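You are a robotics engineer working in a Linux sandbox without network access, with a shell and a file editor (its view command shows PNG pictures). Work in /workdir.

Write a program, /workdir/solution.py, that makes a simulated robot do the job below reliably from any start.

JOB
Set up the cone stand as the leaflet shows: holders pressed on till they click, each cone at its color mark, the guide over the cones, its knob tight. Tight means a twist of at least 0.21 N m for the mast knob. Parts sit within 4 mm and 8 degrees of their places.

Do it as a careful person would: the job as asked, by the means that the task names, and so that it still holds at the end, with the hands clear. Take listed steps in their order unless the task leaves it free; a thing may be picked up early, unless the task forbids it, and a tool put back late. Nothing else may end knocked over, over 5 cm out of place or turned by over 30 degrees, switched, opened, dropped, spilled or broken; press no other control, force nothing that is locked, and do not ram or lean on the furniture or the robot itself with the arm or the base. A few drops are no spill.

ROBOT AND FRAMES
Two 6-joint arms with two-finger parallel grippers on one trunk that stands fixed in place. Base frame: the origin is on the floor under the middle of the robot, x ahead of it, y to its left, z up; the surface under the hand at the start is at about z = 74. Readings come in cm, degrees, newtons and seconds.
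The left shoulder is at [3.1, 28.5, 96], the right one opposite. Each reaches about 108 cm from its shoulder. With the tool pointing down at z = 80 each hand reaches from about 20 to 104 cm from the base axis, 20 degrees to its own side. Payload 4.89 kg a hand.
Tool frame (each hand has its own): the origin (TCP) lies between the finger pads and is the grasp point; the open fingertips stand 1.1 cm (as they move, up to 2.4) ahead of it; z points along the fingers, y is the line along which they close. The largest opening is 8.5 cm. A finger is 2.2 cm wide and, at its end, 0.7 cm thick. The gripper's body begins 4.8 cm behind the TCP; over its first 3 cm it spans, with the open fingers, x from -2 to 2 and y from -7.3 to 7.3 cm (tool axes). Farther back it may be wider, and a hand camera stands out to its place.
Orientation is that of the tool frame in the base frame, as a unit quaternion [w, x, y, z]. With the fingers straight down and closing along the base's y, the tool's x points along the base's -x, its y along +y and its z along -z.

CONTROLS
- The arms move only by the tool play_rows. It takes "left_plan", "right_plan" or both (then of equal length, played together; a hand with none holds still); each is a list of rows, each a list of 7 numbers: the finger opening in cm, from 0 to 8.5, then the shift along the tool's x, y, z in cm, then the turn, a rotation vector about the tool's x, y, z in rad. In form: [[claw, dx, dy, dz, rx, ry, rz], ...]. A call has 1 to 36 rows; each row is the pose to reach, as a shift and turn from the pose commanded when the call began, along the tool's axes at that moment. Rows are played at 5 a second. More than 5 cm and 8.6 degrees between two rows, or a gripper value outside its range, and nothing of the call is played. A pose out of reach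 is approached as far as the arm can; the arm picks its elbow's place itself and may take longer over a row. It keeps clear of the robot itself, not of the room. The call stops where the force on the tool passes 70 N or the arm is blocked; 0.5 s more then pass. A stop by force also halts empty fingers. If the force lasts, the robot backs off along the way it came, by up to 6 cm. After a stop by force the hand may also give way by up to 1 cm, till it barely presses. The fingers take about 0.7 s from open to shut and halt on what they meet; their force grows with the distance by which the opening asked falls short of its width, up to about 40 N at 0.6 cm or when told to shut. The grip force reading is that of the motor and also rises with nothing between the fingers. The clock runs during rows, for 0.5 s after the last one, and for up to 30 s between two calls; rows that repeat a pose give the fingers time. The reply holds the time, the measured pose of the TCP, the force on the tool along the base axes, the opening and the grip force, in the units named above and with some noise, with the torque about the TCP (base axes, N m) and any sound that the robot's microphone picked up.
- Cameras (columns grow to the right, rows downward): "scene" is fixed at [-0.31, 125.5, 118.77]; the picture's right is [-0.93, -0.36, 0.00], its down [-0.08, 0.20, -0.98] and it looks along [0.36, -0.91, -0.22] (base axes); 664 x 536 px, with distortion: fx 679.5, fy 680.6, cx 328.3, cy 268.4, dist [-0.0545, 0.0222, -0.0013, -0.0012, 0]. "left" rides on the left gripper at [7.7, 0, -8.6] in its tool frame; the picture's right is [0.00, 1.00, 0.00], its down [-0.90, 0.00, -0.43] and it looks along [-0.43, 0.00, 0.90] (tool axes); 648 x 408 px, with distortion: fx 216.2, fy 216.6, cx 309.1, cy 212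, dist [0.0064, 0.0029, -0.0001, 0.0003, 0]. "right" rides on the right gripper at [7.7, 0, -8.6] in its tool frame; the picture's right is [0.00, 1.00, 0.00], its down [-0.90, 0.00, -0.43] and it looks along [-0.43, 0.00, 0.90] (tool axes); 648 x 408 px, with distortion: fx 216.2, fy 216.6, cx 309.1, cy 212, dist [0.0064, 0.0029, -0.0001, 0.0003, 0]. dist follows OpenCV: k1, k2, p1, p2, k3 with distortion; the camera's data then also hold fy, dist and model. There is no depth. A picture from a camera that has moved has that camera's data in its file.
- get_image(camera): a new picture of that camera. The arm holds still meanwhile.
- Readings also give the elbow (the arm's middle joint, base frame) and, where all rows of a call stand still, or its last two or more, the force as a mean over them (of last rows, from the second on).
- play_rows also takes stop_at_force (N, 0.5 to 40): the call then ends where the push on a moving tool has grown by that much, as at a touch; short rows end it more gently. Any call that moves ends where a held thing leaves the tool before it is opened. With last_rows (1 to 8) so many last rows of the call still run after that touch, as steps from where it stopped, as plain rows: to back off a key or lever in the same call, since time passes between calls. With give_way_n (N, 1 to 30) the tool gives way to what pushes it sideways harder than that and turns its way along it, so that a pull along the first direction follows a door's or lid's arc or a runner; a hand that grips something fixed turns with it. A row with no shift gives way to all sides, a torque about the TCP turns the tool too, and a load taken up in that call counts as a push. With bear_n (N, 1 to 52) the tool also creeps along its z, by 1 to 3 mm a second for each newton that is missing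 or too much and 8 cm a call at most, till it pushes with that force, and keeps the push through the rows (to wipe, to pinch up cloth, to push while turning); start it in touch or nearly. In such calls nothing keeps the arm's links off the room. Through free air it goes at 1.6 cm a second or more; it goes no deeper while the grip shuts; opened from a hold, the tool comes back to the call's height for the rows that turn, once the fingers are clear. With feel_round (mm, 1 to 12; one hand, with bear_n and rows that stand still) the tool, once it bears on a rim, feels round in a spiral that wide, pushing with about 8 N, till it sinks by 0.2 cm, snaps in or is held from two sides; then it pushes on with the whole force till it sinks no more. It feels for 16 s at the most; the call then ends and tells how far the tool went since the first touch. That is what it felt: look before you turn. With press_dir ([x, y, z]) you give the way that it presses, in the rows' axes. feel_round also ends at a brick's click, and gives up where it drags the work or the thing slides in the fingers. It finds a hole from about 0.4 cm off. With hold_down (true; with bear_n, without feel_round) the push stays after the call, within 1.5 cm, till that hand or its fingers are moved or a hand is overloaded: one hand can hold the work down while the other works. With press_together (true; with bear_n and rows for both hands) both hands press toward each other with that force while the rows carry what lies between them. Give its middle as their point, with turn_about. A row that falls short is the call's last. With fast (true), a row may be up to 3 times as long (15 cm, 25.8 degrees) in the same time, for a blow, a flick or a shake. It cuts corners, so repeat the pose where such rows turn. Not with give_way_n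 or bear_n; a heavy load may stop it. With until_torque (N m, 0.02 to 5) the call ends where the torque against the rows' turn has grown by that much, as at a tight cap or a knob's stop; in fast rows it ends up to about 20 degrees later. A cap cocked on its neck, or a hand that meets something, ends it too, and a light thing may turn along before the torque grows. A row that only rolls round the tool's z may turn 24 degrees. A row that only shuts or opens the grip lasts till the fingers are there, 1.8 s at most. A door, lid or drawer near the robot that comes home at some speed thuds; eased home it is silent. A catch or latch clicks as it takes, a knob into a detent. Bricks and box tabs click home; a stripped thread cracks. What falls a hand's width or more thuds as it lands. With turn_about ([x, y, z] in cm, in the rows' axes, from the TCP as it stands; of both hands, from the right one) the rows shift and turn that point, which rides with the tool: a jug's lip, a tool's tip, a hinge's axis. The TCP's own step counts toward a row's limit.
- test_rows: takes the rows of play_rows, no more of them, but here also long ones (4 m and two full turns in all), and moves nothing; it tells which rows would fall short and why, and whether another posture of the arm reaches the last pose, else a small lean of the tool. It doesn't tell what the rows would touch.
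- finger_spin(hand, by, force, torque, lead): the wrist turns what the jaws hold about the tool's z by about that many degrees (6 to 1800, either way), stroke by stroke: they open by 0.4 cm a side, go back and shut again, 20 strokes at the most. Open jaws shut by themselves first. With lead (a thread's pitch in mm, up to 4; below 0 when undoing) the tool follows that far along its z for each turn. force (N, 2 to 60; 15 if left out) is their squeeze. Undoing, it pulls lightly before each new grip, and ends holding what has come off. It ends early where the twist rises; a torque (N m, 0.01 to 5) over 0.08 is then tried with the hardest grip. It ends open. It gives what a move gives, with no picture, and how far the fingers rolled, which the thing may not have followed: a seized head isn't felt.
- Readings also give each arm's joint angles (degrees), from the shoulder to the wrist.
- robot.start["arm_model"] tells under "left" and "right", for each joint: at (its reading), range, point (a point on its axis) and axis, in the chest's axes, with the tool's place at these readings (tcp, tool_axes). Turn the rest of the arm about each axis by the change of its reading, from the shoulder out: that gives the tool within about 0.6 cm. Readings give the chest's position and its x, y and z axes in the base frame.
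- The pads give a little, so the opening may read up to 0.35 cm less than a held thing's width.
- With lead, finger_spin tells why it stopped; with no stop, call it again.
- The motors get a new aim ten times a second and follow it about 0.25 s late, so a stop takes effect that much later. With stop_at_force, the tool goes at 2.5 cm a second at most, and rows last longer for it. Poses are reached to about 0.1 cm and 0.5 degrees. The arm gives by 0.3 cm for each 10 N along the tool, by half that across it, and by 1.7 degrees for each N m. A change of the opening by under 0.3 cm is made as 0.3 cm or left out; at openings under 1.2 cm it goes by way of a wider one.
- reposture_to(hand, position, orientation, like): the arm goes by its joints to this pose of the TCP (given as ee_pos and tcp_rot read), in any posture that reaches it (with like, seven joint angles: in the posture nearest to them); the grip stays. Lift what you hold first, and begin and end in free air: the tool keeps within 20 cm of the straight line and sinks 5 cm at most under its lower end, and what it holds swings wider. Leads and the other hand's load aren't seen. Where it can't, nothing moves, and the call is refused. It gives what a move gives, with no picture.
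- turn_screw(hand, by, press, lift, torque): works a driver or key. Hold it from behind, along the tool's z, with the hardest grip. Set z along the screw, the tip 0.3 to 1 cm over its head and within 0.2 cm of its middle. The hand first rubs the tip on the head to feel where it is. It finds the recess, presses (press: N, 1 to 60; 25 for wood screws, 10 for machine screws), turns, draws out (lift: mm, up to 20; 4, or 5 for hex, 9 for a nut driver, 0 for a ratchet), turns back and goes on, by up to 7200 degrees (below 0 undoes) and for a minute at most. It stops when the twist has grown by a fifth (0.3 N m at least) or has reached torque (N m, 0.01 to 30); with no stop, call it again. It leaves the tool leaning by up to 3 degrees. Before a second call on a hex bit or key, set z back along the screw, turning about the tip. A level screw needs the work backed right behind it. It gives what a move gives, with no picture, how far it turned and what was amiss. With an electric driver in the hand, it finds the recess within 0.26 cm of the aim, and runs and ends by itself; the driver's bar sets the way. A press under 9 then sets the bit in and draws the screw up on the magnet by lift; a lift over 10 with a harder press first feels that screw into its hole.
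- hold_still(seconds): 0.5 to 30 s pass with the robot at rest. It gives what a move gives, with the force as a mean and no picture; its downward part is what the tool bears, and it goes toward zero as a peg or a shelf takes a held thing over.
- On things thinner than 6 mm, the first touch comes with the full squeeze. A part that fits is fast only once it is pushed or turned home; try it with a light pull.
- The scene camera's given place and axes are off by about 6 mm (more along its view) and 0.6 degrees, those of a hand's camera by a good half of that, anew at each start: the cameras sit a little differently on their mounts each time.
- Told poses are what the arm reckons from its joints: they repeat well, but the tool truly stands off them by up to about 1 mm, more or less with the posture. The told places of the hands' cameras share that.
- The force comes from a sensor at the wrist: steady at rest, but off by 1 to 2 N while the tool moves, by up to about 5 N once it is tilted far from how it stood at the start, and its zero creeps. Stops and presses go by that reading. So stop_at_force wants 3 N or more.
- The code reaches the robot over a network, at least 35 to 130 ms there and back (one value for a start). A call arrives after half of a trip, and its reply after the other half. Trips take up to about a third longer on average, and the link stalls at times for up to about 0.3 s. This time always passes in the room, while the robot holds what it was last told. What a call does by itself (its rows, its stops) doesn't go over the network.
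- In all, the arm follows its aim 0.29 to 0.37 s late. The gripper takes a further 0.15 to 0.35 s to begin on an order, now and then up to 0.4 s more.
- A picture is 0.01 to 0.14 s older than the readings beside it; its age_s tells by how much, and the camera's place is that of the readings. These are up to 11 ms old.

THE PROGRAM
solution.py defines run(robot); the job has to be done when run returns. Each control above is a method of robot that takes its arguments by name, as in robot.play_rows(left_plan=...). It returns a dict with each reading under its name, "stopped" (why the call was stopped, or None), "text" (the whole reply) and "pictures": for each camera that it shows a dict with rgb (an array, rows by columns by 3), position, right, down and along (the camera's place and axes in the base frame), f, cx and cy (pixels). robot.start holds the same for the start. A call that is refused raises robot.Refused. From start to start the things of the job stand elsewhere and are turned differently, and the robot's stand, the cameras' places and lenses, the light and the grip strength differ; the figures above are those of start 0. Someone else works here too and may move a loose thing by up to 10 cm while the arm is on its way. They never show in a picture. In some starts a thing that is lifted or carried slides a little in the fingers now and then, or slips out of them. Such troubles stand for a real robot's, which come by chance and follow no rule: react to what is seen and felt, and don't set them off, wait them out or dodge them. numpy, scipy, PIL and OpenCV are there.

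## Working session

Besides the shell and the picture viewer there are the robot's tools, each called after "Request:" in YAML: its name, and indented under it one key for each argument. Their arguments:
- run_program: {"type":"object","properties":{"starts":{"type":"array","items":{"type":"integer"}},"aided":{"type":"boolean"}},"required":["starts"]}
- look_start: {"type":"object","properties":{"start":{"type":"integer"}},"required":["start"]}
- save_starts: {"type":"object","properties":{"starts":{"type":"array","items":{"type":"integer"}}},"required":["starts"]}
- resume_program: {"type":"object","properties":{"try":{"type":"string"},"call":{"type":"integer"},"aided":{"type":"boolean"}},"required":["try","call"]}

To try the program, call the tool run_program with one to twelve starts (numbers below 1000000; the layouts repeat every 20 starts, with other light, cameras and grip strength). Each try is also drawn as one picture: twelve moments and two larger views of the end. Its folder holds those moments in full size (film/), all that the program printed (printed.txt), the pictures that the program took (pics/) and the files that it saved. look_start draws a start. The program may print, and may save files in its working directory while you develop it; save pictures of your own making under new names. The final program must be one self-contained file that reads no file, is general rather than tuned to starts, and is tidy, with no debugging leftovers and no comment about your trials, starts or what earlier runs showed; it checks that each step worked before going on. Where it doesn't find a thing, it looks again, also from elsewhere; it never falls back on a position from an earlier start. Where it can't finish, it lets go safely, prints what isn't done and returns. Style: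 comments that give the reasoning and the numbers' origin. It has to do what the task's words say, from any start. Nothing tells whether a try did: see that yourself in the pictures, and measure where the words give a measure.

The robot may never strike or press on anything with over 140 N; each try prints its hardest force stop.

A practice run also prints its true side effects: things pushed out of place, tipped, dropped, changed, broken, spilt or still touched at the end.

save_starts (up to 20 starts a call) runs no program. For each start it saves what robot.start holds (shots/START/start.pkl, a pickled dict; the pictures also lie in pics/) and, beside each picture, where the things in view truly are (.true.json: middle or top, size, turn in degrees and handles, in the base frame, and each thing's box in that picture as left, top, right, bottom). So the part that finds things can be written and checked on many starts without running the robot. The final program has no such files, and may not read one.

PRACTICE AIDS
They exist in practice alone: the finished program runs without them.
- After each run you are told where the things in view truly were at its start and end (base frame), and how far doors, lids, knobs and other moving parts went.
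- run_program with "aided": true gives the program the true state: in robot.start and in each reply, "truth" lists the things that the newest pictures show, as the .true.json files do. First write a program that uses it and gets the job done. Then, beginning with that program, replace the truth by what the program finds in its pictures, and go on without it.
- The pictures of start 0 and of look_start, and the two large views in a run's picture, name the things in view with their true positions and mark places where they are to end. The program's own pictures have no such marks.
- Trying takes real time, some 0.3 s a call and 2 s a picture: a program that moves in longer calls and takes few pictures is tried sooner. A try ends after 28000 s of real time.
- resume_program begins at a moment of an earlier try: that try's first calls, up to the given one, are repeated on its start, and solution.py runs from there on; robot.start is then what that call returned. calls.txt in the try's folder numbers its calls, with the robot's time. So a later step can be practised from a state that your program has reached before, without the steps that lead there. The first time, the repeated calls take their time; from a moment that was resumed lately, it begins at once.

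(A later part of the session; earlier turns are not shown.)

Request:
run_program:
  starts: [0]
  aided: true

```text
start 0: the program ran to its end; ended at 457 s after 280 calls; force stops 0; side effects: none; picture: runs/013_start0/film.png
truly, at the start (base frame, cm): cone stand base middle [62.6, 6.7, 78.7], turned -90.0 degrees; thread cone middle [59.7, 44.8, 80.6], turned 145.0 degrees; thread cone middle [50.7, 28.5, 80.6], turned 177.0 degrees; thread cone middle [60.8, 30.3, 80.6], turned 144.0 degrees; thread cone middle [47.8, 43.5, 80.6], turned 114.0 degrees; lower mast middle [66.7, -15.3, 81.9], turned -90.0 degrees; mast rod middle [66.8, -23.3, 82.7], turned -90.0 degrees; thread guide middle [47.0, 6.6, 77.0], turned -90.0 degrees; cone holder middle [46.5, -26.8, 77.1], turned 90.0 degrees; cone holder middle [42.8, -34.9, 77.1], turned 17.0 degrees; cone holder middle [56.5, -16.0, 77.1], turned 45.0 degrees; cone holder middle [59.7, -30.9, 77.1], turned 136.0 degrees; mast knob middle [48.7, -11.9, 75.8], turned 90.0 degrees; cone stand board middle [56.0, 6.6, 75.6], turned -90.0 degrees; cone stand leaflet middle [86.6, 5.5, 87.3], turned -85.0 degrees
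truly, at the end (base frame, cm): cone stand base middle [62.6, 6.7, 78.7], turned -90.0 degrees; thread cone middle [60.8, 17.9, 82.7], turned 144.0 degrees; thread cone middle [60.9, 10.5, 82.7], turned 161.0 degrees; thread cone middle [60.9, 3.0, 82.7], turned 159.0 degrees; thread cone middle [60.8, -4.5, 82.7], turned 129.0 degrees; lower mast middle [67.2, 6.8, 83.5], turned -90.0 degrees; mast rod middle [66.8, -23.3, 82.7], turned -90.0 degrees; thread guide middle [47.1, 6.6, 77.0], turned -90.0 degrees; cone holder middle [60.8, 10.4, 78.8], turned 90.0 degrees; cone holder middle [60.9, -4.5, 78.7], turned 17.0 degrees; cone holder middle [60.7, 18.0, 78.7], turned 44.0 degrees; cone holder middle [60.8, 3.0, 78.7], turned 137.0 degrees; mast knob middle [48.7, -11.9, 75.8], turned 90.0 degrees; cone stand leaflet middle [86.6, 5.5, 87.3], turned -85.0 degrees; cone stand board middle [56.1, 6.7, 75.6], turned -90.0 degrees; yellow t-shirt middle [90.9, 56.5, 77.6], its own corners (two of the hem, then the upper outer ends) [[90.4, 64.4, 74.5], [91.3, 57.2, 74.5], [81.1, 51.6, 74.5], [98.6, 62.0, 74.5]], the middle of its top edge [88.6, 48.1, 74.9], 21% lying open
one [60.85  30.232 74.937]
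   track cone 0.8 [60.9   30.274 74.942] 0.5 0.0 56
   plan cone left 0.11 heading 0 lean 0
   track cone 0.8 [60.9   30.287 74.934] 0.5 0.0 56
   track cone 0.64 [60.897 30.317 74.949] 0.5 0.0 58
   grip 0.76 pad [-0.017 -0.004  0.03 ] foot [ 0.01  -0.019  0.031] rot [ 0.098  0.177 -0.   ] | ref-table [ 0.121  0.021 -0.184] 60
   measure base 0.81 moved [ 0.007  0.02  -0.003] top [60.863  6.704 82.463] yaw 0.4 tilt 0.0 60
   peck 0 sunk 0.96 off [ 0.02 -0.  ] [ 0.2 -0.6  0. ] None
   press 8 left [0.063 0.016 0.066] [-1.4  0.5  7.2] False
   measure base 0.8 moved [-0.033 -0.011 -0.007] top [60.831  6.692 82.457] yaw 0.4 tilt 0.0 61
   measure cone 0.77 moved [0.019 0.043 0.025] top [60.919  3.046 88.281] yaw 0.4 tilt 0.4 61
MOUNT cone [47.799 43.47  74.957]
   track cone 0.91 [47.866 43.462 74.962] 0.5 0.0 62
   plan cone left 0.08 heading 0 lean 0
   track cone 0.87 [47.886 43.457 74.933] 0.5 0.0 62
   track cone 0.69 [47.907 43.514 74.95 ] 0.5 0.0 64
   grip 0.74 pad [-0.023  0.003  0.033] foot [-0.005 -0.014  0.033] rot [0.108 0.122 0.001] | ref-table [ 0.139  0.021 -0.183] 66
   measure base 0.82 moved [0.025 0.013 0.001] top [60.856  6.704 82.458] yaw 0.5 tilt 0.0 66
   peck 0 sunk 0.96 off [-0.002 -0.022] [-0.4 -0.2 -0.2] None
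   press 8 left [ 0.056 -0.015  0.088] [-2.3  1.2  8.5] False
   measure base 0.79 moved [0.033 0.039 0.006] top [60.89   6.742 82.464] yaw 0.6 tilt 0.0 67
   measure cone 0.7 moved [-0.113  0.019  0.015] top [60.886 -4.497 88.272] yaw 0.6 tilt 0.1 67
MOUNT mast [ 66.717 -15.307  74.909]
   track mast 0.89 [ 66.764 -15.255  74.903] 0.4 0.4 68
   plan mast right 0.21 heading 0 lean 0
   track mast 0.89 [ 66.682 -15.333  74.907] 0.5 0.2 68
   track mast 0.87 [ 66.763 -15.271  74.897] 0.9 0.1 70
   grip 0.78 pad [-0.07  -0.019  0.06 ] foot [-0.128  0.035  0.061] rot [-0.256 -0.283  0.375] | ref-table [-0.051  0.022  0.134] 72
   measure base 0.67 moved [-0.056 -0.071 -0.002] top [60.833  6.671 82.463] yaw 0.5 tilt 0.0 72
   peck 0 sunk 0.95 off [0.017 0.003] [ 0.3 -0.3 -0.7] None
   press 20 left [0.063 0.021 0.022] [-1.1 -1.5 18.6] False
   measure base 0.67 moved [-0.007  0.004  0.   ] top [60.825  6.675 82.463] yaw 0.5 tilt 0.0 73
   measure mast 0.81 moved [-0.007  0.02  -0.008] top [67.2    6.754 90.458] yaw 0.2 tilt 0.1 73
MOUNT rod [79.351 14.98  74.909]
   track rod 0.47 [77.55  17.346 74.909] 62.5 0.1 74
   plan rod left 0.38 heading -27 lean 0
TROUBLE the rod was gone when the hand got there
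```

```bash
cd /workdir; cat runs/013_start0/printed.txt | cut -c1-220
```

```text
left [ 0.208 -0.115 -0.789] [-0.036  0.345  0.265] [array([60.775,  6.68 , 74.909]), array([49.932,  6.597, 75.899])] [0.82 0.81 0.86 0.83 0.9  0.8  0.86 0.93 0.86 0.81]
right [-0.122 -0.29   0.116] [ 0.06   0.133 -0.015] [array([60.815,  6.655, 74.927]), array([49.969,  6.555, 75.924])] [0.77 0.78 0.84 0.8  0.86 0.76 0.82 0.87 0.81 0.78]
MOUNT holder [ 56.476 -16.071  74.913]
   track holder 0.84 [ 56.487 -16.059  74.918] 0.4 0.0 20
   plan holder right 0.24 heading 0 lean 0
   track holder 0.77 [ 56.484 -16.071  74.925] 0.4 0.0 20
   track holder 0.63 [ 56.478 -16.056  74.933] 0.4 0.0 22
   grip 0.6 pad [-0.045  0.013  0.04 ] foot [-0.05   0.023  0.04 ] rot [-0.236 -0.115  0.019] | ref-table [-0.166  0.023  0.274] 24
   measure base 0.75 moved [ 0.008  0.002 -0.028] top [60.779  6.684 82.481] yaw 0.5 tilt 0.0 24
   peck 0 sunk 1.05 off [-0.01  -0.037] [-0.4 -0.1 -0.3] None
   press 28 left [-0.049  0.046  0.076] [-10.7  -5.9  27.4] True
   measure base 0.71 moved [ 0.057 -0.033 -0.005] top [60.836  6.652 82.476] yaw 0.4 tilt 0.0 25
MOUNT holder [ 46.479 -26.856  74.918]
   track holder 0.84 [ 46.488 -26.821  74.92 ] 0.4 0.0 26
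   plan holder right 0.05 heading 0 lean 0
   track holder 0.77 [ 46.474 -26.839  74.925] 0.4 0.0 26
   track holder 0.68 [ 46.463 -26.804  74.922] 0.4 0.0 28
   grip 0.63 pad [-0.04   0.012  0.046] foot [-0.045  0.009  0.046] rot [ 0.073 -0.113 -0.008] | ref-table [-0.168  0.019  0.246] 30
   measure base 0.75 moved [-0.019  0.009  0.   ] top [60.816  6.661 82.476] yaw 0.4 tilt 0.0 30
   peck 0 sunk 1.0 off [-0.029  0.03 ] [-0.8 -0.3  0. ] None
   press 28 left [-0.026  0.027  0.037] [-7.3 -5.1 26.8] True
   measure base 0.76 moved [0.018 0.004 0.005] top [60.833  6.665 82.482] yaw 0.4 tilt 0.0 31
MOUNT holder [ 59.719 -30.939  74.907]
   track holder 0.84 [ 59.734 -30.924  74.91 ] 0.4 0.0 32
   plan holder right 0.0 heading 0 lean 0
   track holder 0.78 [ 59.73  -30.928  74.925] 0.4 0.0 32
   track holder 0.63 [ 59.706 -30.916  74.938] 0.4 0.0 34
   grip 0.66 pad [-0.064  0.012  0.082] foot [-0.057  0.021  0.081] rot [-0.221  0.166  0.016] | ref-table [-0.142  0.028  0.204] 36
   measure base 0.76 moved [-0.037  0.019  0.011] top [60.796  6.682 82.493] yaw 0.4 tilt 0.0 36
   peck 0 sunk 1.01 off [-0.032 -0.025] [-0.3  0.3  0. ] None
   press 28 left [-0.026  0.002  0.005] [-8.8 -2.8 28.3] True
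   measure base 0.79 moved [ 0.033 -0.013  0.015] top [60.829  6.667 82.508] yaw 0.4 tilt 0.0 37
MOUNT holder [ 42.767 -34.864  74.9  ]
   track holder 0.85 [ 42.762 -34.843  74.9  ] 0.4 0.0 38
   plan holder right 0.0 heading 0 lean 0
   track holder 0.74 [ 42.747 -34.869  74.925] 0.4 0.0 38
   track holder 0.66 [ 42.751 -34.861  74.935] 0.4 0.0 40
   grip 0.59 pad [ 0.043  0.015 -0.101] foot [ 0.003  0.002 -0.099] rot [ 0.319 -0.963 -0.025] | ref-table [-0.156 -0.003  0.256] 42
   measure base 0.74 moved [-0.048  0.018 -0.005] top [60.783  6.684 82.503] yaw 0.5 tilt 0.0 42
   peck 0 sunk 1.0 off [-0.008  0.025] [-0.1 -0.1  0. ] None
   press 28 left [-0.031  0.058  0.035] [-8.  -4.4 27.1] True
   measure base 0.76 moved [ 0.027 -0.002 -0.014] top [60.81   6.684 82.489] yaw 0.5 tilt 0.0 43
MOUNT cone [59.732 44.759 74.942]
   track cone 0.86 [59.736 44.747 74.946] 0.4 0.0 44
   plan cone left 0.0 heading 0 lean 0
   track cone 0.82 [59.73  44.768 75.13 ] 0.4 0.4 44
   track cone 0.79 [59.722 44.768 75.117] 1.4 0.4 46
   grip 0.77 pad [ 0.019  0.005 -0.028] foot [ 0.005  0.014 -0.028] rot [-0.058 -0.092  0.   ] | ref-table [ 0.003  0.017 -0.013] 48
   measure base 0.81 moved [ 0.016 -0.011 -0.008] top [60.826  6.673 82.481] yaw 0.4 tilt 0.0 48
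   peck 0 sunk 0.98 off [ 0.019 -0.028] [ 0.3  0.1 -0.6] None
   press 8 left [ 0.034 -0.004  0.236] [-2.3 -0.3  7.2] False
   measure base 0.81 moved [-0.015  0.012  0.   ] top [60.81   6.686 82.481] yaw 0.4 tilt 0.0 49
   measure cone 0.76 moved [0.055 0.021 0.028] top [60.825 17.955 88.308] yaw 0.4 tilt 0.2 49
MOUNT cone [50.732 28.471 74.956]
   track cone 0.83 [50.799 28.475 74.962] 0.4 0.0 50
   plan cone left 0.13 heading 0 lean 0
   track cone 0.8 [50.777 28.506 75.124] 0.4 0.4 50
   track cone 0.84 [50.733 28.501 75.11 ] 1.4 0.4 52
   grip 0.75 pad [-0.006 -0.003  0.009] foot [ 0.004 -0.013  0.009] rot [ 0.069  0.066 -0.   ] | ref-table [-0.02   0.02   0.007] 54
   measure base 0.78 moved [ 0.023  0.004 -0.005] top [60.833  6.689 82.476] yaw 0.4 tilt 0.0 54
   peck 0 sunk 0.97 off [ 0.106 -0.035] [ 0.  -0.4  0.1] None
   press 8 left [0.055 0.057 0.254] [-1.6  0.4  7.4] False
   press 11.6 left [0.075 0.047 0.254] [-2.1  0.8  9.4] False
   press 15.2 left [0.124 0.025 0.244] [-2.9  0.9 13.9] False
   measure base 0.78 moved [ 0.023 -0.004 -0.01 ] top [60.856  6.685 82.466] yaw 0.4 tilt 0.0 55
   measure cone 0.74 moved [0.051 0.028 0.023] top [61.027 10.438 88.288] yaw 0.4 tilt 0.7 55
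MOUNT cone [60.85  30.232 74.937]
   track cone 0.8 [60.9   30.274 74.942] 0.5 0.0 56
   plan cone left 0.11 heading 0 lean 0
   track cone 0.8 [60.9   30.287 74.934] 0.5 0.0 56
   track cone 0.64 [60.897 30.317 74.949] 0.5 0.0 58
   grip 0.76 pad [-0.017 -0.004  0.03 ] foot [ 0.01  -0.019  0.031] rot [ 0.098  0.177 -0.   ] | ref-table [ 0.121  0.021 -0.184] 60
   measure base 0.81 moved [ 0.007  0.02  -0.003] top [60.863  6.704 82.463] yaw 0.4 tilt 0.0 60
   peck 0 sunk 0.96 off [ 0.02 -0.  ] [ 0.2 -0.6  0. ] None
   press 8 left [0.063 0.016 0.066] [-1.4  0.5  7.2] False
   measure base 0.8 moved [-0.033 -0.011 -0.007] top [60.831  6.692 82.457] yaw 0.4 tilt 0.0 61
   measure cone 0.77 moved [0.019 0.043 0.025] top [60.919  3.046 88.281] yaw 0.4 tilt 0.4 61
MOUNT cone [47.799 43.47  74.957]
   track cone 0.91 [47.866 43.462 74.962] 0.5 0.0 62
   plan cone left 0.08 heading 0 lean 0
   track cone 0.87 [47.886 43.457 74.933] 0.5 0.0 62
   track cone 0.69 [47.907 43.514 74.95 ] 0.5 0.0 64
   grip 0.74 pad [-0.023  0.003  0.033] foot [-0.005 -0.014  0.033] rot [0.108 0.122 0.001] | ref-table [ 0.139  0.021 -0.183] 66
   measure base 0.82 moved [0.025 0.013 0.001] top [60.856  6.704 82.458] yaw 0.5 tilt 0.0 66
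   peck 0 sunk 0.96 off [-0.002 -0.022] [-0.4 -0.2 -0.2] None
   press 8 left [ 0.056 -0.015  0.088] [-2.3  1.2  8.5] False
   measure base 0.79 moved [0.033 0.039 0.006] top [60.89   6.742 82.464] yaw 0.6 tilt 0.0 67
   measure cone 0.7 moved [-0.113  0.019  0.015] top [60.886 -4.497 88.272] yaw 0.6 tilt 0.1 67
MOUNT mast [ 66.717 -15.307  74.909]
   track mast 0.89 [ 66.764 -15.255  74.903] 0.4 0.4 68
   plan mast right 0.21 heading 0 lean 0
   track mast 0.89 [ 66.682 -15.333  74.907] 0.5 0.2 68
   track mast 0.87 [ 66.763 -15.271  74.897] 0.9 0.1 70
   grip 0.78 pad [-0.07  -0.019  0.06 ] foot [-0.128  0.035  0.061] rot [-0.256 -0.283  0.375] | ref-table [-0.051  0.022  0.134] 72
   measure base 0.67 moved [-0.056 -0.071 -0.002] top [60.833  6.671 82.463] yaw 0.5 tilt 0.0 72
   peck 0 sunk 0.95 off [0.017 0.003] [ 0.3 -0.3 -0.7] None
   press 20 left [0.063 0.021 0.022] [-1.1 -1.5 18.6] False
   measure base 0.67 moved [-0.007  0.004  0.   ] top [60.825  6.675 82.463] yaw 0.5 tilt 0.0 73
   measure mast 0.81 moved [-0.007  0.02  -0.008] top [67.2    6.754 90.458] yaw 0.2 tilt 0.1 73
MOUNT rod [79.351 14.98  74.909]
   track rod 0.47 [77.55  17.346 74.909] 62.5 0.1 74
   plan rod left 0.38 heading -27 lean 0
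TROUBLE the rod was gone when the hand got there
```

```bash
cd /workdir/dev && ls -la && wc -l p*.py && cat p1_geom.py p2_models.py
```

```text
total 188
drwxr-xr-x 2 agent agent  4096 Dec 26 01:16 .
drwxr-xr-x 8 agent agent  4096 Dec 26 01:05 ..
-rwxr-xr-x 1 agent agent   216 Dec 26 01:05 build.sh
-rw-r--r-- 1 agent agent   293 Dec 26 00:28 cal0.pkl
-rw-r--r-- 1 agent agent  3087 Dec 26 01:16 dv.py
-rw-r--r-- 1 agent agent   600 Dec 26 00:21 e1.py
-rw-r--r-- 1 agent agent  1382 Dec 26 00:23 e2.py
-rw-r--r-- 1 agent agent  1675 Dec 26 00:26 e3.py
-rw-r--r-- 1 agent agent  5075 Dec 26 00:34 e4.py
-rw-r--r-- 1 agent agent  1017 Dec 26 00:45 e5.py
-rw-r--r-- 1 agent agent  6213 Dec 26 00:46 e6.py
-rw-r--r-- 1 agent agent   238 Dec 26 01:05 e7.py
-rw-r--r-- 1 agent agent   861 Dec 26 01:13 e8.py
-rw-r--r-- 1 agent agent  2850 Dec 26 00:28 m0.py
-rw-r--r-- 1 agent agent  1811 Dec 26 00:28 m1.py
-rw-r--r-- 1 agent agent  2237 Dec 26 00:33 m2.py
-rw-r--r-- 1 agent agent   482 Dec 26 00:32 m3.py
-rw-r--r-- 1 agent agent   769 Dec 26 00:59 m4.py
-rw-r--r-- 1 agent agent  1981 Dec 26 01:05 p1_geom.py
-rw-r--r-- 1 agent agent  9941 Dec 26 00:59 p2_models.py
-rw-r--r-- 1 agent agent 11675 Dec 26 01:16 p3_vision.py
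-rw-r--r-- 1 agent agent  6147 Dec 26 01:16 p4_hand.py
-rw-r--r-- 1 agent agent 10226 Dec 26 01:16 p5_scene.py
-rw-r--r-- 1 agent agent 19700 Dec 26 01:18 p6_job.py
-rw-r--r-- 1 agent agent   663 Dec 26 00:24 pk.py
-rw-r--r-- 1 agent agent   779 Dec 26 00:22 sheet.py
-rw-r--r-- 1 agent agent  1458 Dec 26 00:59 t1.py
-rw-r--r-- 1 agent agent   648 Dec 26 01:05 t2.py
-rw-r--r-- 1 agent agent  1033 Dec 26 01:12 t3.py
-rw-r--r-- 1 agent agent   962 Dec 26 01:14 t4.py
-rw-r--r-- 1 agent agent  3001 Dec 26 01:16 t5.py
-rw-r--r-- 1 agent agent  2247 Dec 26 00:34 x_hand.py
-rw-r--r-- 1 agent agent   865 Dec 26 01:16 x_log.py
-rw-r--r-- 1 agent agent  1935 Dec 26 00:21 xlib.py
   77 p1_geom.py
  224 p2_models.py
  216 p3_vision.py
  119 p4_hand.py
  186 p5_scene.py
  353 p6_job.py
   14 pk.py
 1189 total
import itertools
from dataclasses import dataclass
from functools import cached_property

import cv2
import numpy as np
from scipy.ndimage import gaussian_filter1d, maximum_filter
from scipy.spatial.transform import Rotation

# ---------------------------------------------------------------- geometry (cm, degrees)

X, Y, Z = np.eye(3)


def unit(v):
    return v / np.maximum(np.linalg.norm(v, axis=-1, keepdims=True), 1e-9)


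def turn(axis, degrees):
    return Rotation.from_rotvec(unit(np.asarray(axis, float)) * np.radians(degrees)).as_matrix()


def rotvec(R):
    return Rotation.from_matrix(R).as_rotvec()


def swing(a, b):
    """The shortest turn that takes direction a to direction b."""
    return turn(np.cross(a, b), angle(a, b))


def angle(a, b):
    return np.degrees(np.arccos(np.clip(unit(a) @ unit(b), -1, 1)))


def wrap(degrees, period=360.0):
    return (degrees + period / 2) % period - period / 2


def flat(v):
    """Length of a vector as seen from above."""
    return np.linalg.norm(np.asarray(v)[..., :2], axis=-1)


class Pose:
    """A place p and axes R. pose @ pose chains two, pose @ points moves points."""

    def __init__(self, p=(0, 0, 0), R=np.eye(3)):
        self.p, self.R = np.array(p, float), np.array(R, float)

    def __matmul__(self, other):
        if isinstance(other, Pose):
            return Pose(self.p + self.R @ other.p, self.R @ other.R)
        return np.asarray(other, float) @ self.R.T + self.p

    def inv(self):
        return Pose(-self.R.T @ self.p, self.R.T)

    def shifted(self, d):
        return Pose(self.p + d, self.R)

    def nudged(self, twist):
        return Pose(self.p + twist[:3], Rotation.from_rotvec(twist[3:]).as_matrix() @ self.R)

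    @property
    def yaw(self):
        return np.degrees(np.arctan2(self.R[1, 0] - self.R[0, 1], self.R[0, 0] + self.R[1, 1]))

    @property
    def up(self):
        return self.R[:, 2]

    @property
    def tilt(self):
        return angle(self.up, Z)


# ---------------------------------------------------------------- shapes of the kit

BRIGHT, DARK, EITHER = 1, -1, 0   # how the inner side of an edge compares with the outer side


class Shape:
    """The edges of a part that show in a picture, and convex solids that say what it hides.

    Its origin is the middle of its foot, z is up, and x points to the back of the stand.
    """

    def __init__(self, spacing=0.3):
        self.spacing = spacing
        self.edges = np.zeros((0, 11))   # point, tangent, outward direction, polarity, edge number
        self.barrels = []                # round flanks, whose outline depends on the viewpoint
        self.solids = []                 # each an array of planes n . x <= d

    def _add(self, points, tangents, outward, polarity):
        number = self.edges[-1, 10] + 1 if len(self.edges) else 0
        columns = [np.broadcast_to(a, points.shape) for a in (points, tangents, outward)]
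        columns.append(np.tile([polarity, number], (len(points), 1)))
        self.edges = np.vstack([self.edges, np.hstack(columns)])

    def line(self, a, b, outward, polarity=EITHER):
        a, b = np.array(a, float), np.array(b, float)
        n = max(3, int(np.linalg.norm(b - a) / self.spacing))
        margin = min(0.2 / np.linalg.norm(b - a), 0.25)   # corners are blurred, so keep off them
        self._add(a + np.linspace(margin, 1 - margin, n)[:, None] * (b - a), unit(b - a), outward, polarity)

    def outline(self, corners, z, polarity=EITHER):
        """A level polygon, corners counter-clockwise."""
        for a, b in zip(corners, corners[1:] + corners[:1]):
            self.line((*a, z), (*b, z), unit(np.array([b[1] - a[1], a[0] - b[0], 0.0])), polarity)

    def circle(self, radius, z, polarity=EITHER, at=(0, 0)):
        a = np.linspace(0, 2 * np.pi, max(16, int(2 * np.pi * radius / self.spacing)), endpoint=False)
        out = np.stack([np.cos(a), np.sin(a), 0 * a], 1)
        self._add(out * radius + (*at, z), np.cross(Z, out), out, polarity)

    def solid(self, corners, z0, z1):
        planes = [(0, 0, 1, z1), (0, 0, -1, -z0)]
        for a, b in zip(corners, corners[1:] + corners[:1]):
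            n = unit(np.array([b[1] - a[1], a[0] - b[0]], float))
            planes.append((*n, 0, n @ a))
        self.solids.append(np.array(planes, float))

    def prism(self, corners, z0, z1, top=EITHER, foot=None, uprights=None):
        """A solid with its top edges and, where a polarity is given, its foot and upright edges."""
        self.solid(corners, z0, z1)
        self.outline(corners, z1, top)
        if foot is not None:
            self.outline(corners, z0, foot)
        if uprights is not None:
            for c in corners:
                self.line((*c, z0), (*c, z1), unit(np.append(c - np.mean(corners, 0), 0)), uprights)

    def barrel(self, r0, z0, r1, z1, polarity=EITHER, at=(0, 0)):
        """A round solid from radius r0 at height z0 to r1 at z1; polarity None leaves its outline out."""
        a = np.linspace(0, 2 * np.pi, 16, endpoint=False)
        n = unit(np.stack([np.cos(a), np.sin(a), np.full(16, (r0 - r1) / (z1 - z0))], 1))
        foot = np.stack([np.cos(a), np.sin(a), 0 * a], 1) * r0 * np.cos(np.pi / 16) + (*at, z0)
        self.solids.append(np.vstack([np.c_[n, (n * foot).sum(1)], (0, 0, 1, z1), (0, 0, -1, -z0)]))
        if polarity is not None:
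            self.barrels.append((r0, z0, r1, z1, polarity, at))

    def edges_from(self, eye):
        """All edges, with the outlines of the round flanks as seen from eye (in the part's axes)."""
        found = [self.edges]
        for k, (r0, z0, r1, z1, polarity, at) in enumerate(self.barrels):
            e = eye - (*at, 0)
            grazing = (r0 + (r1 - r0) * (e[2] - z0) / (z1 - z0)) / max(flat(e), 1e-6)
            if abs(grazing) < 0.95:
                t = np.linspace(0.08, 0.92, max(3, int((z1 - z0) / self.spacing)))[:, None]
                for a in np.arctan2(e[1], e[0]) + np.arccos(grazing) * np.array([1, -1]):
                    out = np.array([np.cos(a), np.sin(a), 0])
                    low, high = out * r0 + (*at, z0), out * r1 + (*at, z1)
                    rest = np.r_[unit(high - low), out, polarity, -1 - k]
                    found.append(np.hstack([low + t * (high - low), np.tile(rest, (len(t), 1))]))
        return np.vstack(found)

    def hides(self, eye, points):
        """Which of the points lie behind one of the solids, seen from eye (all in the part's axes)."""
        hidden = np.zeros(len(points), bool)
        for planes in self.solids:
            rate = (points - eye) @ planes[:, :3].T
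            rate = np.where(np.abs(rate) < 1e-9, 1e-9, rate)
            t = (planes[:, 3] - 0.015 - planes[:, :3] @ eye) / rate   # 0.015: a part's own edges stay visible
            enter = np.where(rate < 0, t, 0).max(1)
            hidden |= enter < np.minimum(np.where(rate > 0, t, 1).min(1), 1)
        return hidden

    def gap(self, points):
        """How far the points lie outside the solids; near corners this errs on the small side."""
        return np.min([(points @ planes[:, :3].T - planes[:, 3]).max(1) for planes in self.solids], 0)


def rectangle(x0, x1, y0, y1):
    return [(x0, y0), (x1, y0), (x1, y1), (x0, y1)]


def square(side, x=0.0, y=0.0):
    return rectangle(x - side / 2, x + side / 2, y - side / 2, y + side / 2)


# The sizes of the kit, measured in calibrated close-ups of the hand cameras (good to about 0.03 cm).
PIN_Y = (11.25, 3.75, -3.75, -11.25)   # marks 1 to 4; the base's origin lies in the middle of this row
PLATE_TOP, PIN_TOP = 1.6, 7.6
SOCKET_X, SOCKET_TOP = 6.4, 4.6
MARK_X = -4.0
HOLDER_TOP, FLANGE_TOP = 4.5, 0.5
CONE_TOP = 11.3
MAST_TOP, MAST_BORE = 14.0, 3.0
COLLAR_TOP, ROD_SHOULDER, ROD_TOP = 12.15, 14.25, 15.55
HUB_TOP, BAR_TOP = 2.2, 1.2
GUIDE_REST = 1.0                       # the guide lies on blocks this high
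KNOB_TOP = 1.8
BOARD_HALF, BOARD_THICK = np.array([16.0, 42.0]), 0.9


def board_shape():
    """The board that the kit is laid out on: a dark mat in a pale rim, 0.6 cm wide. Its origin is on top."""
    s, (x, y) = Shape(1.5), BOARD_HALF
    s.solid(rectangle(-x, x, -y, y), -BOARD_THICK, 0)
    s.outline(rectangle(0.6 - x, x - 0.6, 0.6 - y, y - 0.6), 0, DARK)
    return s


def base_shape():
    s = Shape(0.5)
    s.solid([(-4.9, -15.2), (4.0, -15.2), (8.4, -3.8), (8.4, 3.8), (4.0, 15.2), (-4.9, 15.2)], 0, PLATE_TOP)
    s.line((-4.95, -13.5, PLATE_TOP - 0.15), (-4.95, 13.5, PLATE_TOP - 0.15), -X)
    s.line((8.4, -3.2, PLATE_TOP), (8.4, 3.2, PLATE_TOP), X)
    for side in (1, -1):
        s.line((-3, 15.38 * side, PLATE_TOP), (2.6, 15.38 * side, PLATE_TOP), Y * side)
        s.line((4.63, 13.73 * side, PLATE_TOP), (8.03, 4.73 * side, PLATE_TOP), unit(np.array([9.0, 3.4 * side, 0])))
    s.spacing = 0.3
    s.prism(square(3.2, SOCKET_X), PLATE_TOP, SOCKET_TOP, uprights=EITHER)
    s.outline(square(1.86, SOCKET_X), SOCKET_TOP, DARK)
    for y in PIN_Y:
        z = PLATE_TOP + 0.05   # the marks are labels; their front edges blend with that of the plate
        s.line((MARK_X + 0.7, y - 2, z), (MARK_X + 0.7, y + 2, z), X)
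        for side in (1, -1):
            s.line((MARK_X - 0.7, y + 2 * side, z), (MARK_X + 0.7, y + 2 * side, z), Y * side)
        s.barrel(0.3, PLATE_TOP, 0.3, PIN_TOP - 0.7, at=(0, y))
    return s


def holder_shape():
    s = Shape(0.25)
    s.barrel(2.4, 0, 2.4, FLANGE_TOP, None)
    s.barrel(1.72, FLANGE_TOP, 1.37, HOLDER_TOP - 0.3)
    s.circle(2.4, 0)
    s.circle(2.4, FLANGE_TOP, BRIGHT)
    s.circle(1.2, HOLDER_TOP)
    s.circle(0.32, HOLDER_TOP, DARK)
    return s


def cone_shape():
    s = Shape(0.3)
    s.barrel(2.87, 1.0, 2.03, 9.8)
    s.barrel(1.25, 9.8, 1.15, CONE_TOP, None)
    s.circle(2.82, 1.1)
    s.circle(1.15, CONE_TOP, BRIGHT)
    s.circle(0.83, CONE_TOP, DARK)
    s.circle(1.27, 10.4, BRIGHT)
    return s


def mast_shape():
    s = Shape(0.3)
    s.prism(square(1.78), 0, MAST_TOP, uprights=EITHER)
    s.outline(square(1.25), MAST_TOP, DARK)
    return s


def rod_shape():
    s = Shape(0.25)
    s.prism(square(2.6), COLLAR_TOP - 0.35, COLLAR_TOP, foot=EITHER)
    s.prism(square(1.18), 0, ROD_SHOULDER, uprights=EITHER)
    s.barrel(0.3, ROD_SHOULDER, 0.3, ROD_TOP)
    return s


def guide_shape():
    s = Shape(0.3)
    s.prism(square(2.8), 0, HUB_TOP, BRIGHT, uprights=EITHER)
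    s.outline(square(1.25), HUB_TOP, DARK)
    s.solid(rectangle(-SOCKET_X, -1.4, -0.7, 0.7), 0, BAR_TOP)
    for side in (1, -1):
        s.line((0.8 - SOCKET_X, 0.7 * side, BAR_TOP), (-1.4, 0.7 * side, BAR_TOP), Y * side, BRIGHT)
    s.spacing = 0.5
    s.prism(rectangle(-SOCKET_X - 0.8, -SOCKET_X + 0.8, -12.8, 12.8), 0, BAR_TOP, BRIGHT, BRIGHT)
    for y in PIN_Y:
        s.circle(0.3, BAR_TOP, DARK, (-SOCKET_X, y))
    return s


def knob_shape():
    s = Shape(0.2)
    s.barrel(1.45, 0, 1.45, KNOB_TOP - 0.3, DARK)
    s.circle(1.42, 0.1, DARK)
    s.circle(1.43, KNOB_TOP - 0.3, DARK)
    return s


def fingertip(opening):
    """How far the fingertips stand ahead of the TCP: they swing on 5.7 cm links, from 1.1 (open) to 2.4."""
    return 2.4 - 5.715 + np.sqrt(5.715 ** 2 - (opening / 2 - 0.6) ** 2)


def gripper_shape(opening):
    """Solids, a little on the large side, for what the hand hides from its own camera."""
    s, tip, w = Shape(), fingertip(opening), opening / 2
    for side in (1, -1):
        s.solid(rectangle(-1.2, 1.2, *sorted((side * (w + 0.02), side * (w + 1.0)))), tip - 3.9, tip + 0.1)
        s.solid(rectangle(-0.9, 0.9, *sorted((side * (w + 0.5), side * (w + 1.7)))), tip - 4.0, tip - 1.8)
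        s.solid(rectangle(-1.5, 1.5, *sorted((side * (w + 0.3), side * (w + 3.4)))), -9.0, tip - 4.0)
        s.solid(rectangle(-2.1, 2.1, *sorted((side * (w + 0.1), side * (w + 1.8)))), -9.0, tip - 3.7)
    s.solid(rectangle(-2.1, 2.1, -w - 0.5, w + 0.5), -9.0, -5.3)
    s.solid(rectangle(-3.2, 3.2, -4.0, 4.0), -12.0, -6.3)
    return s
```

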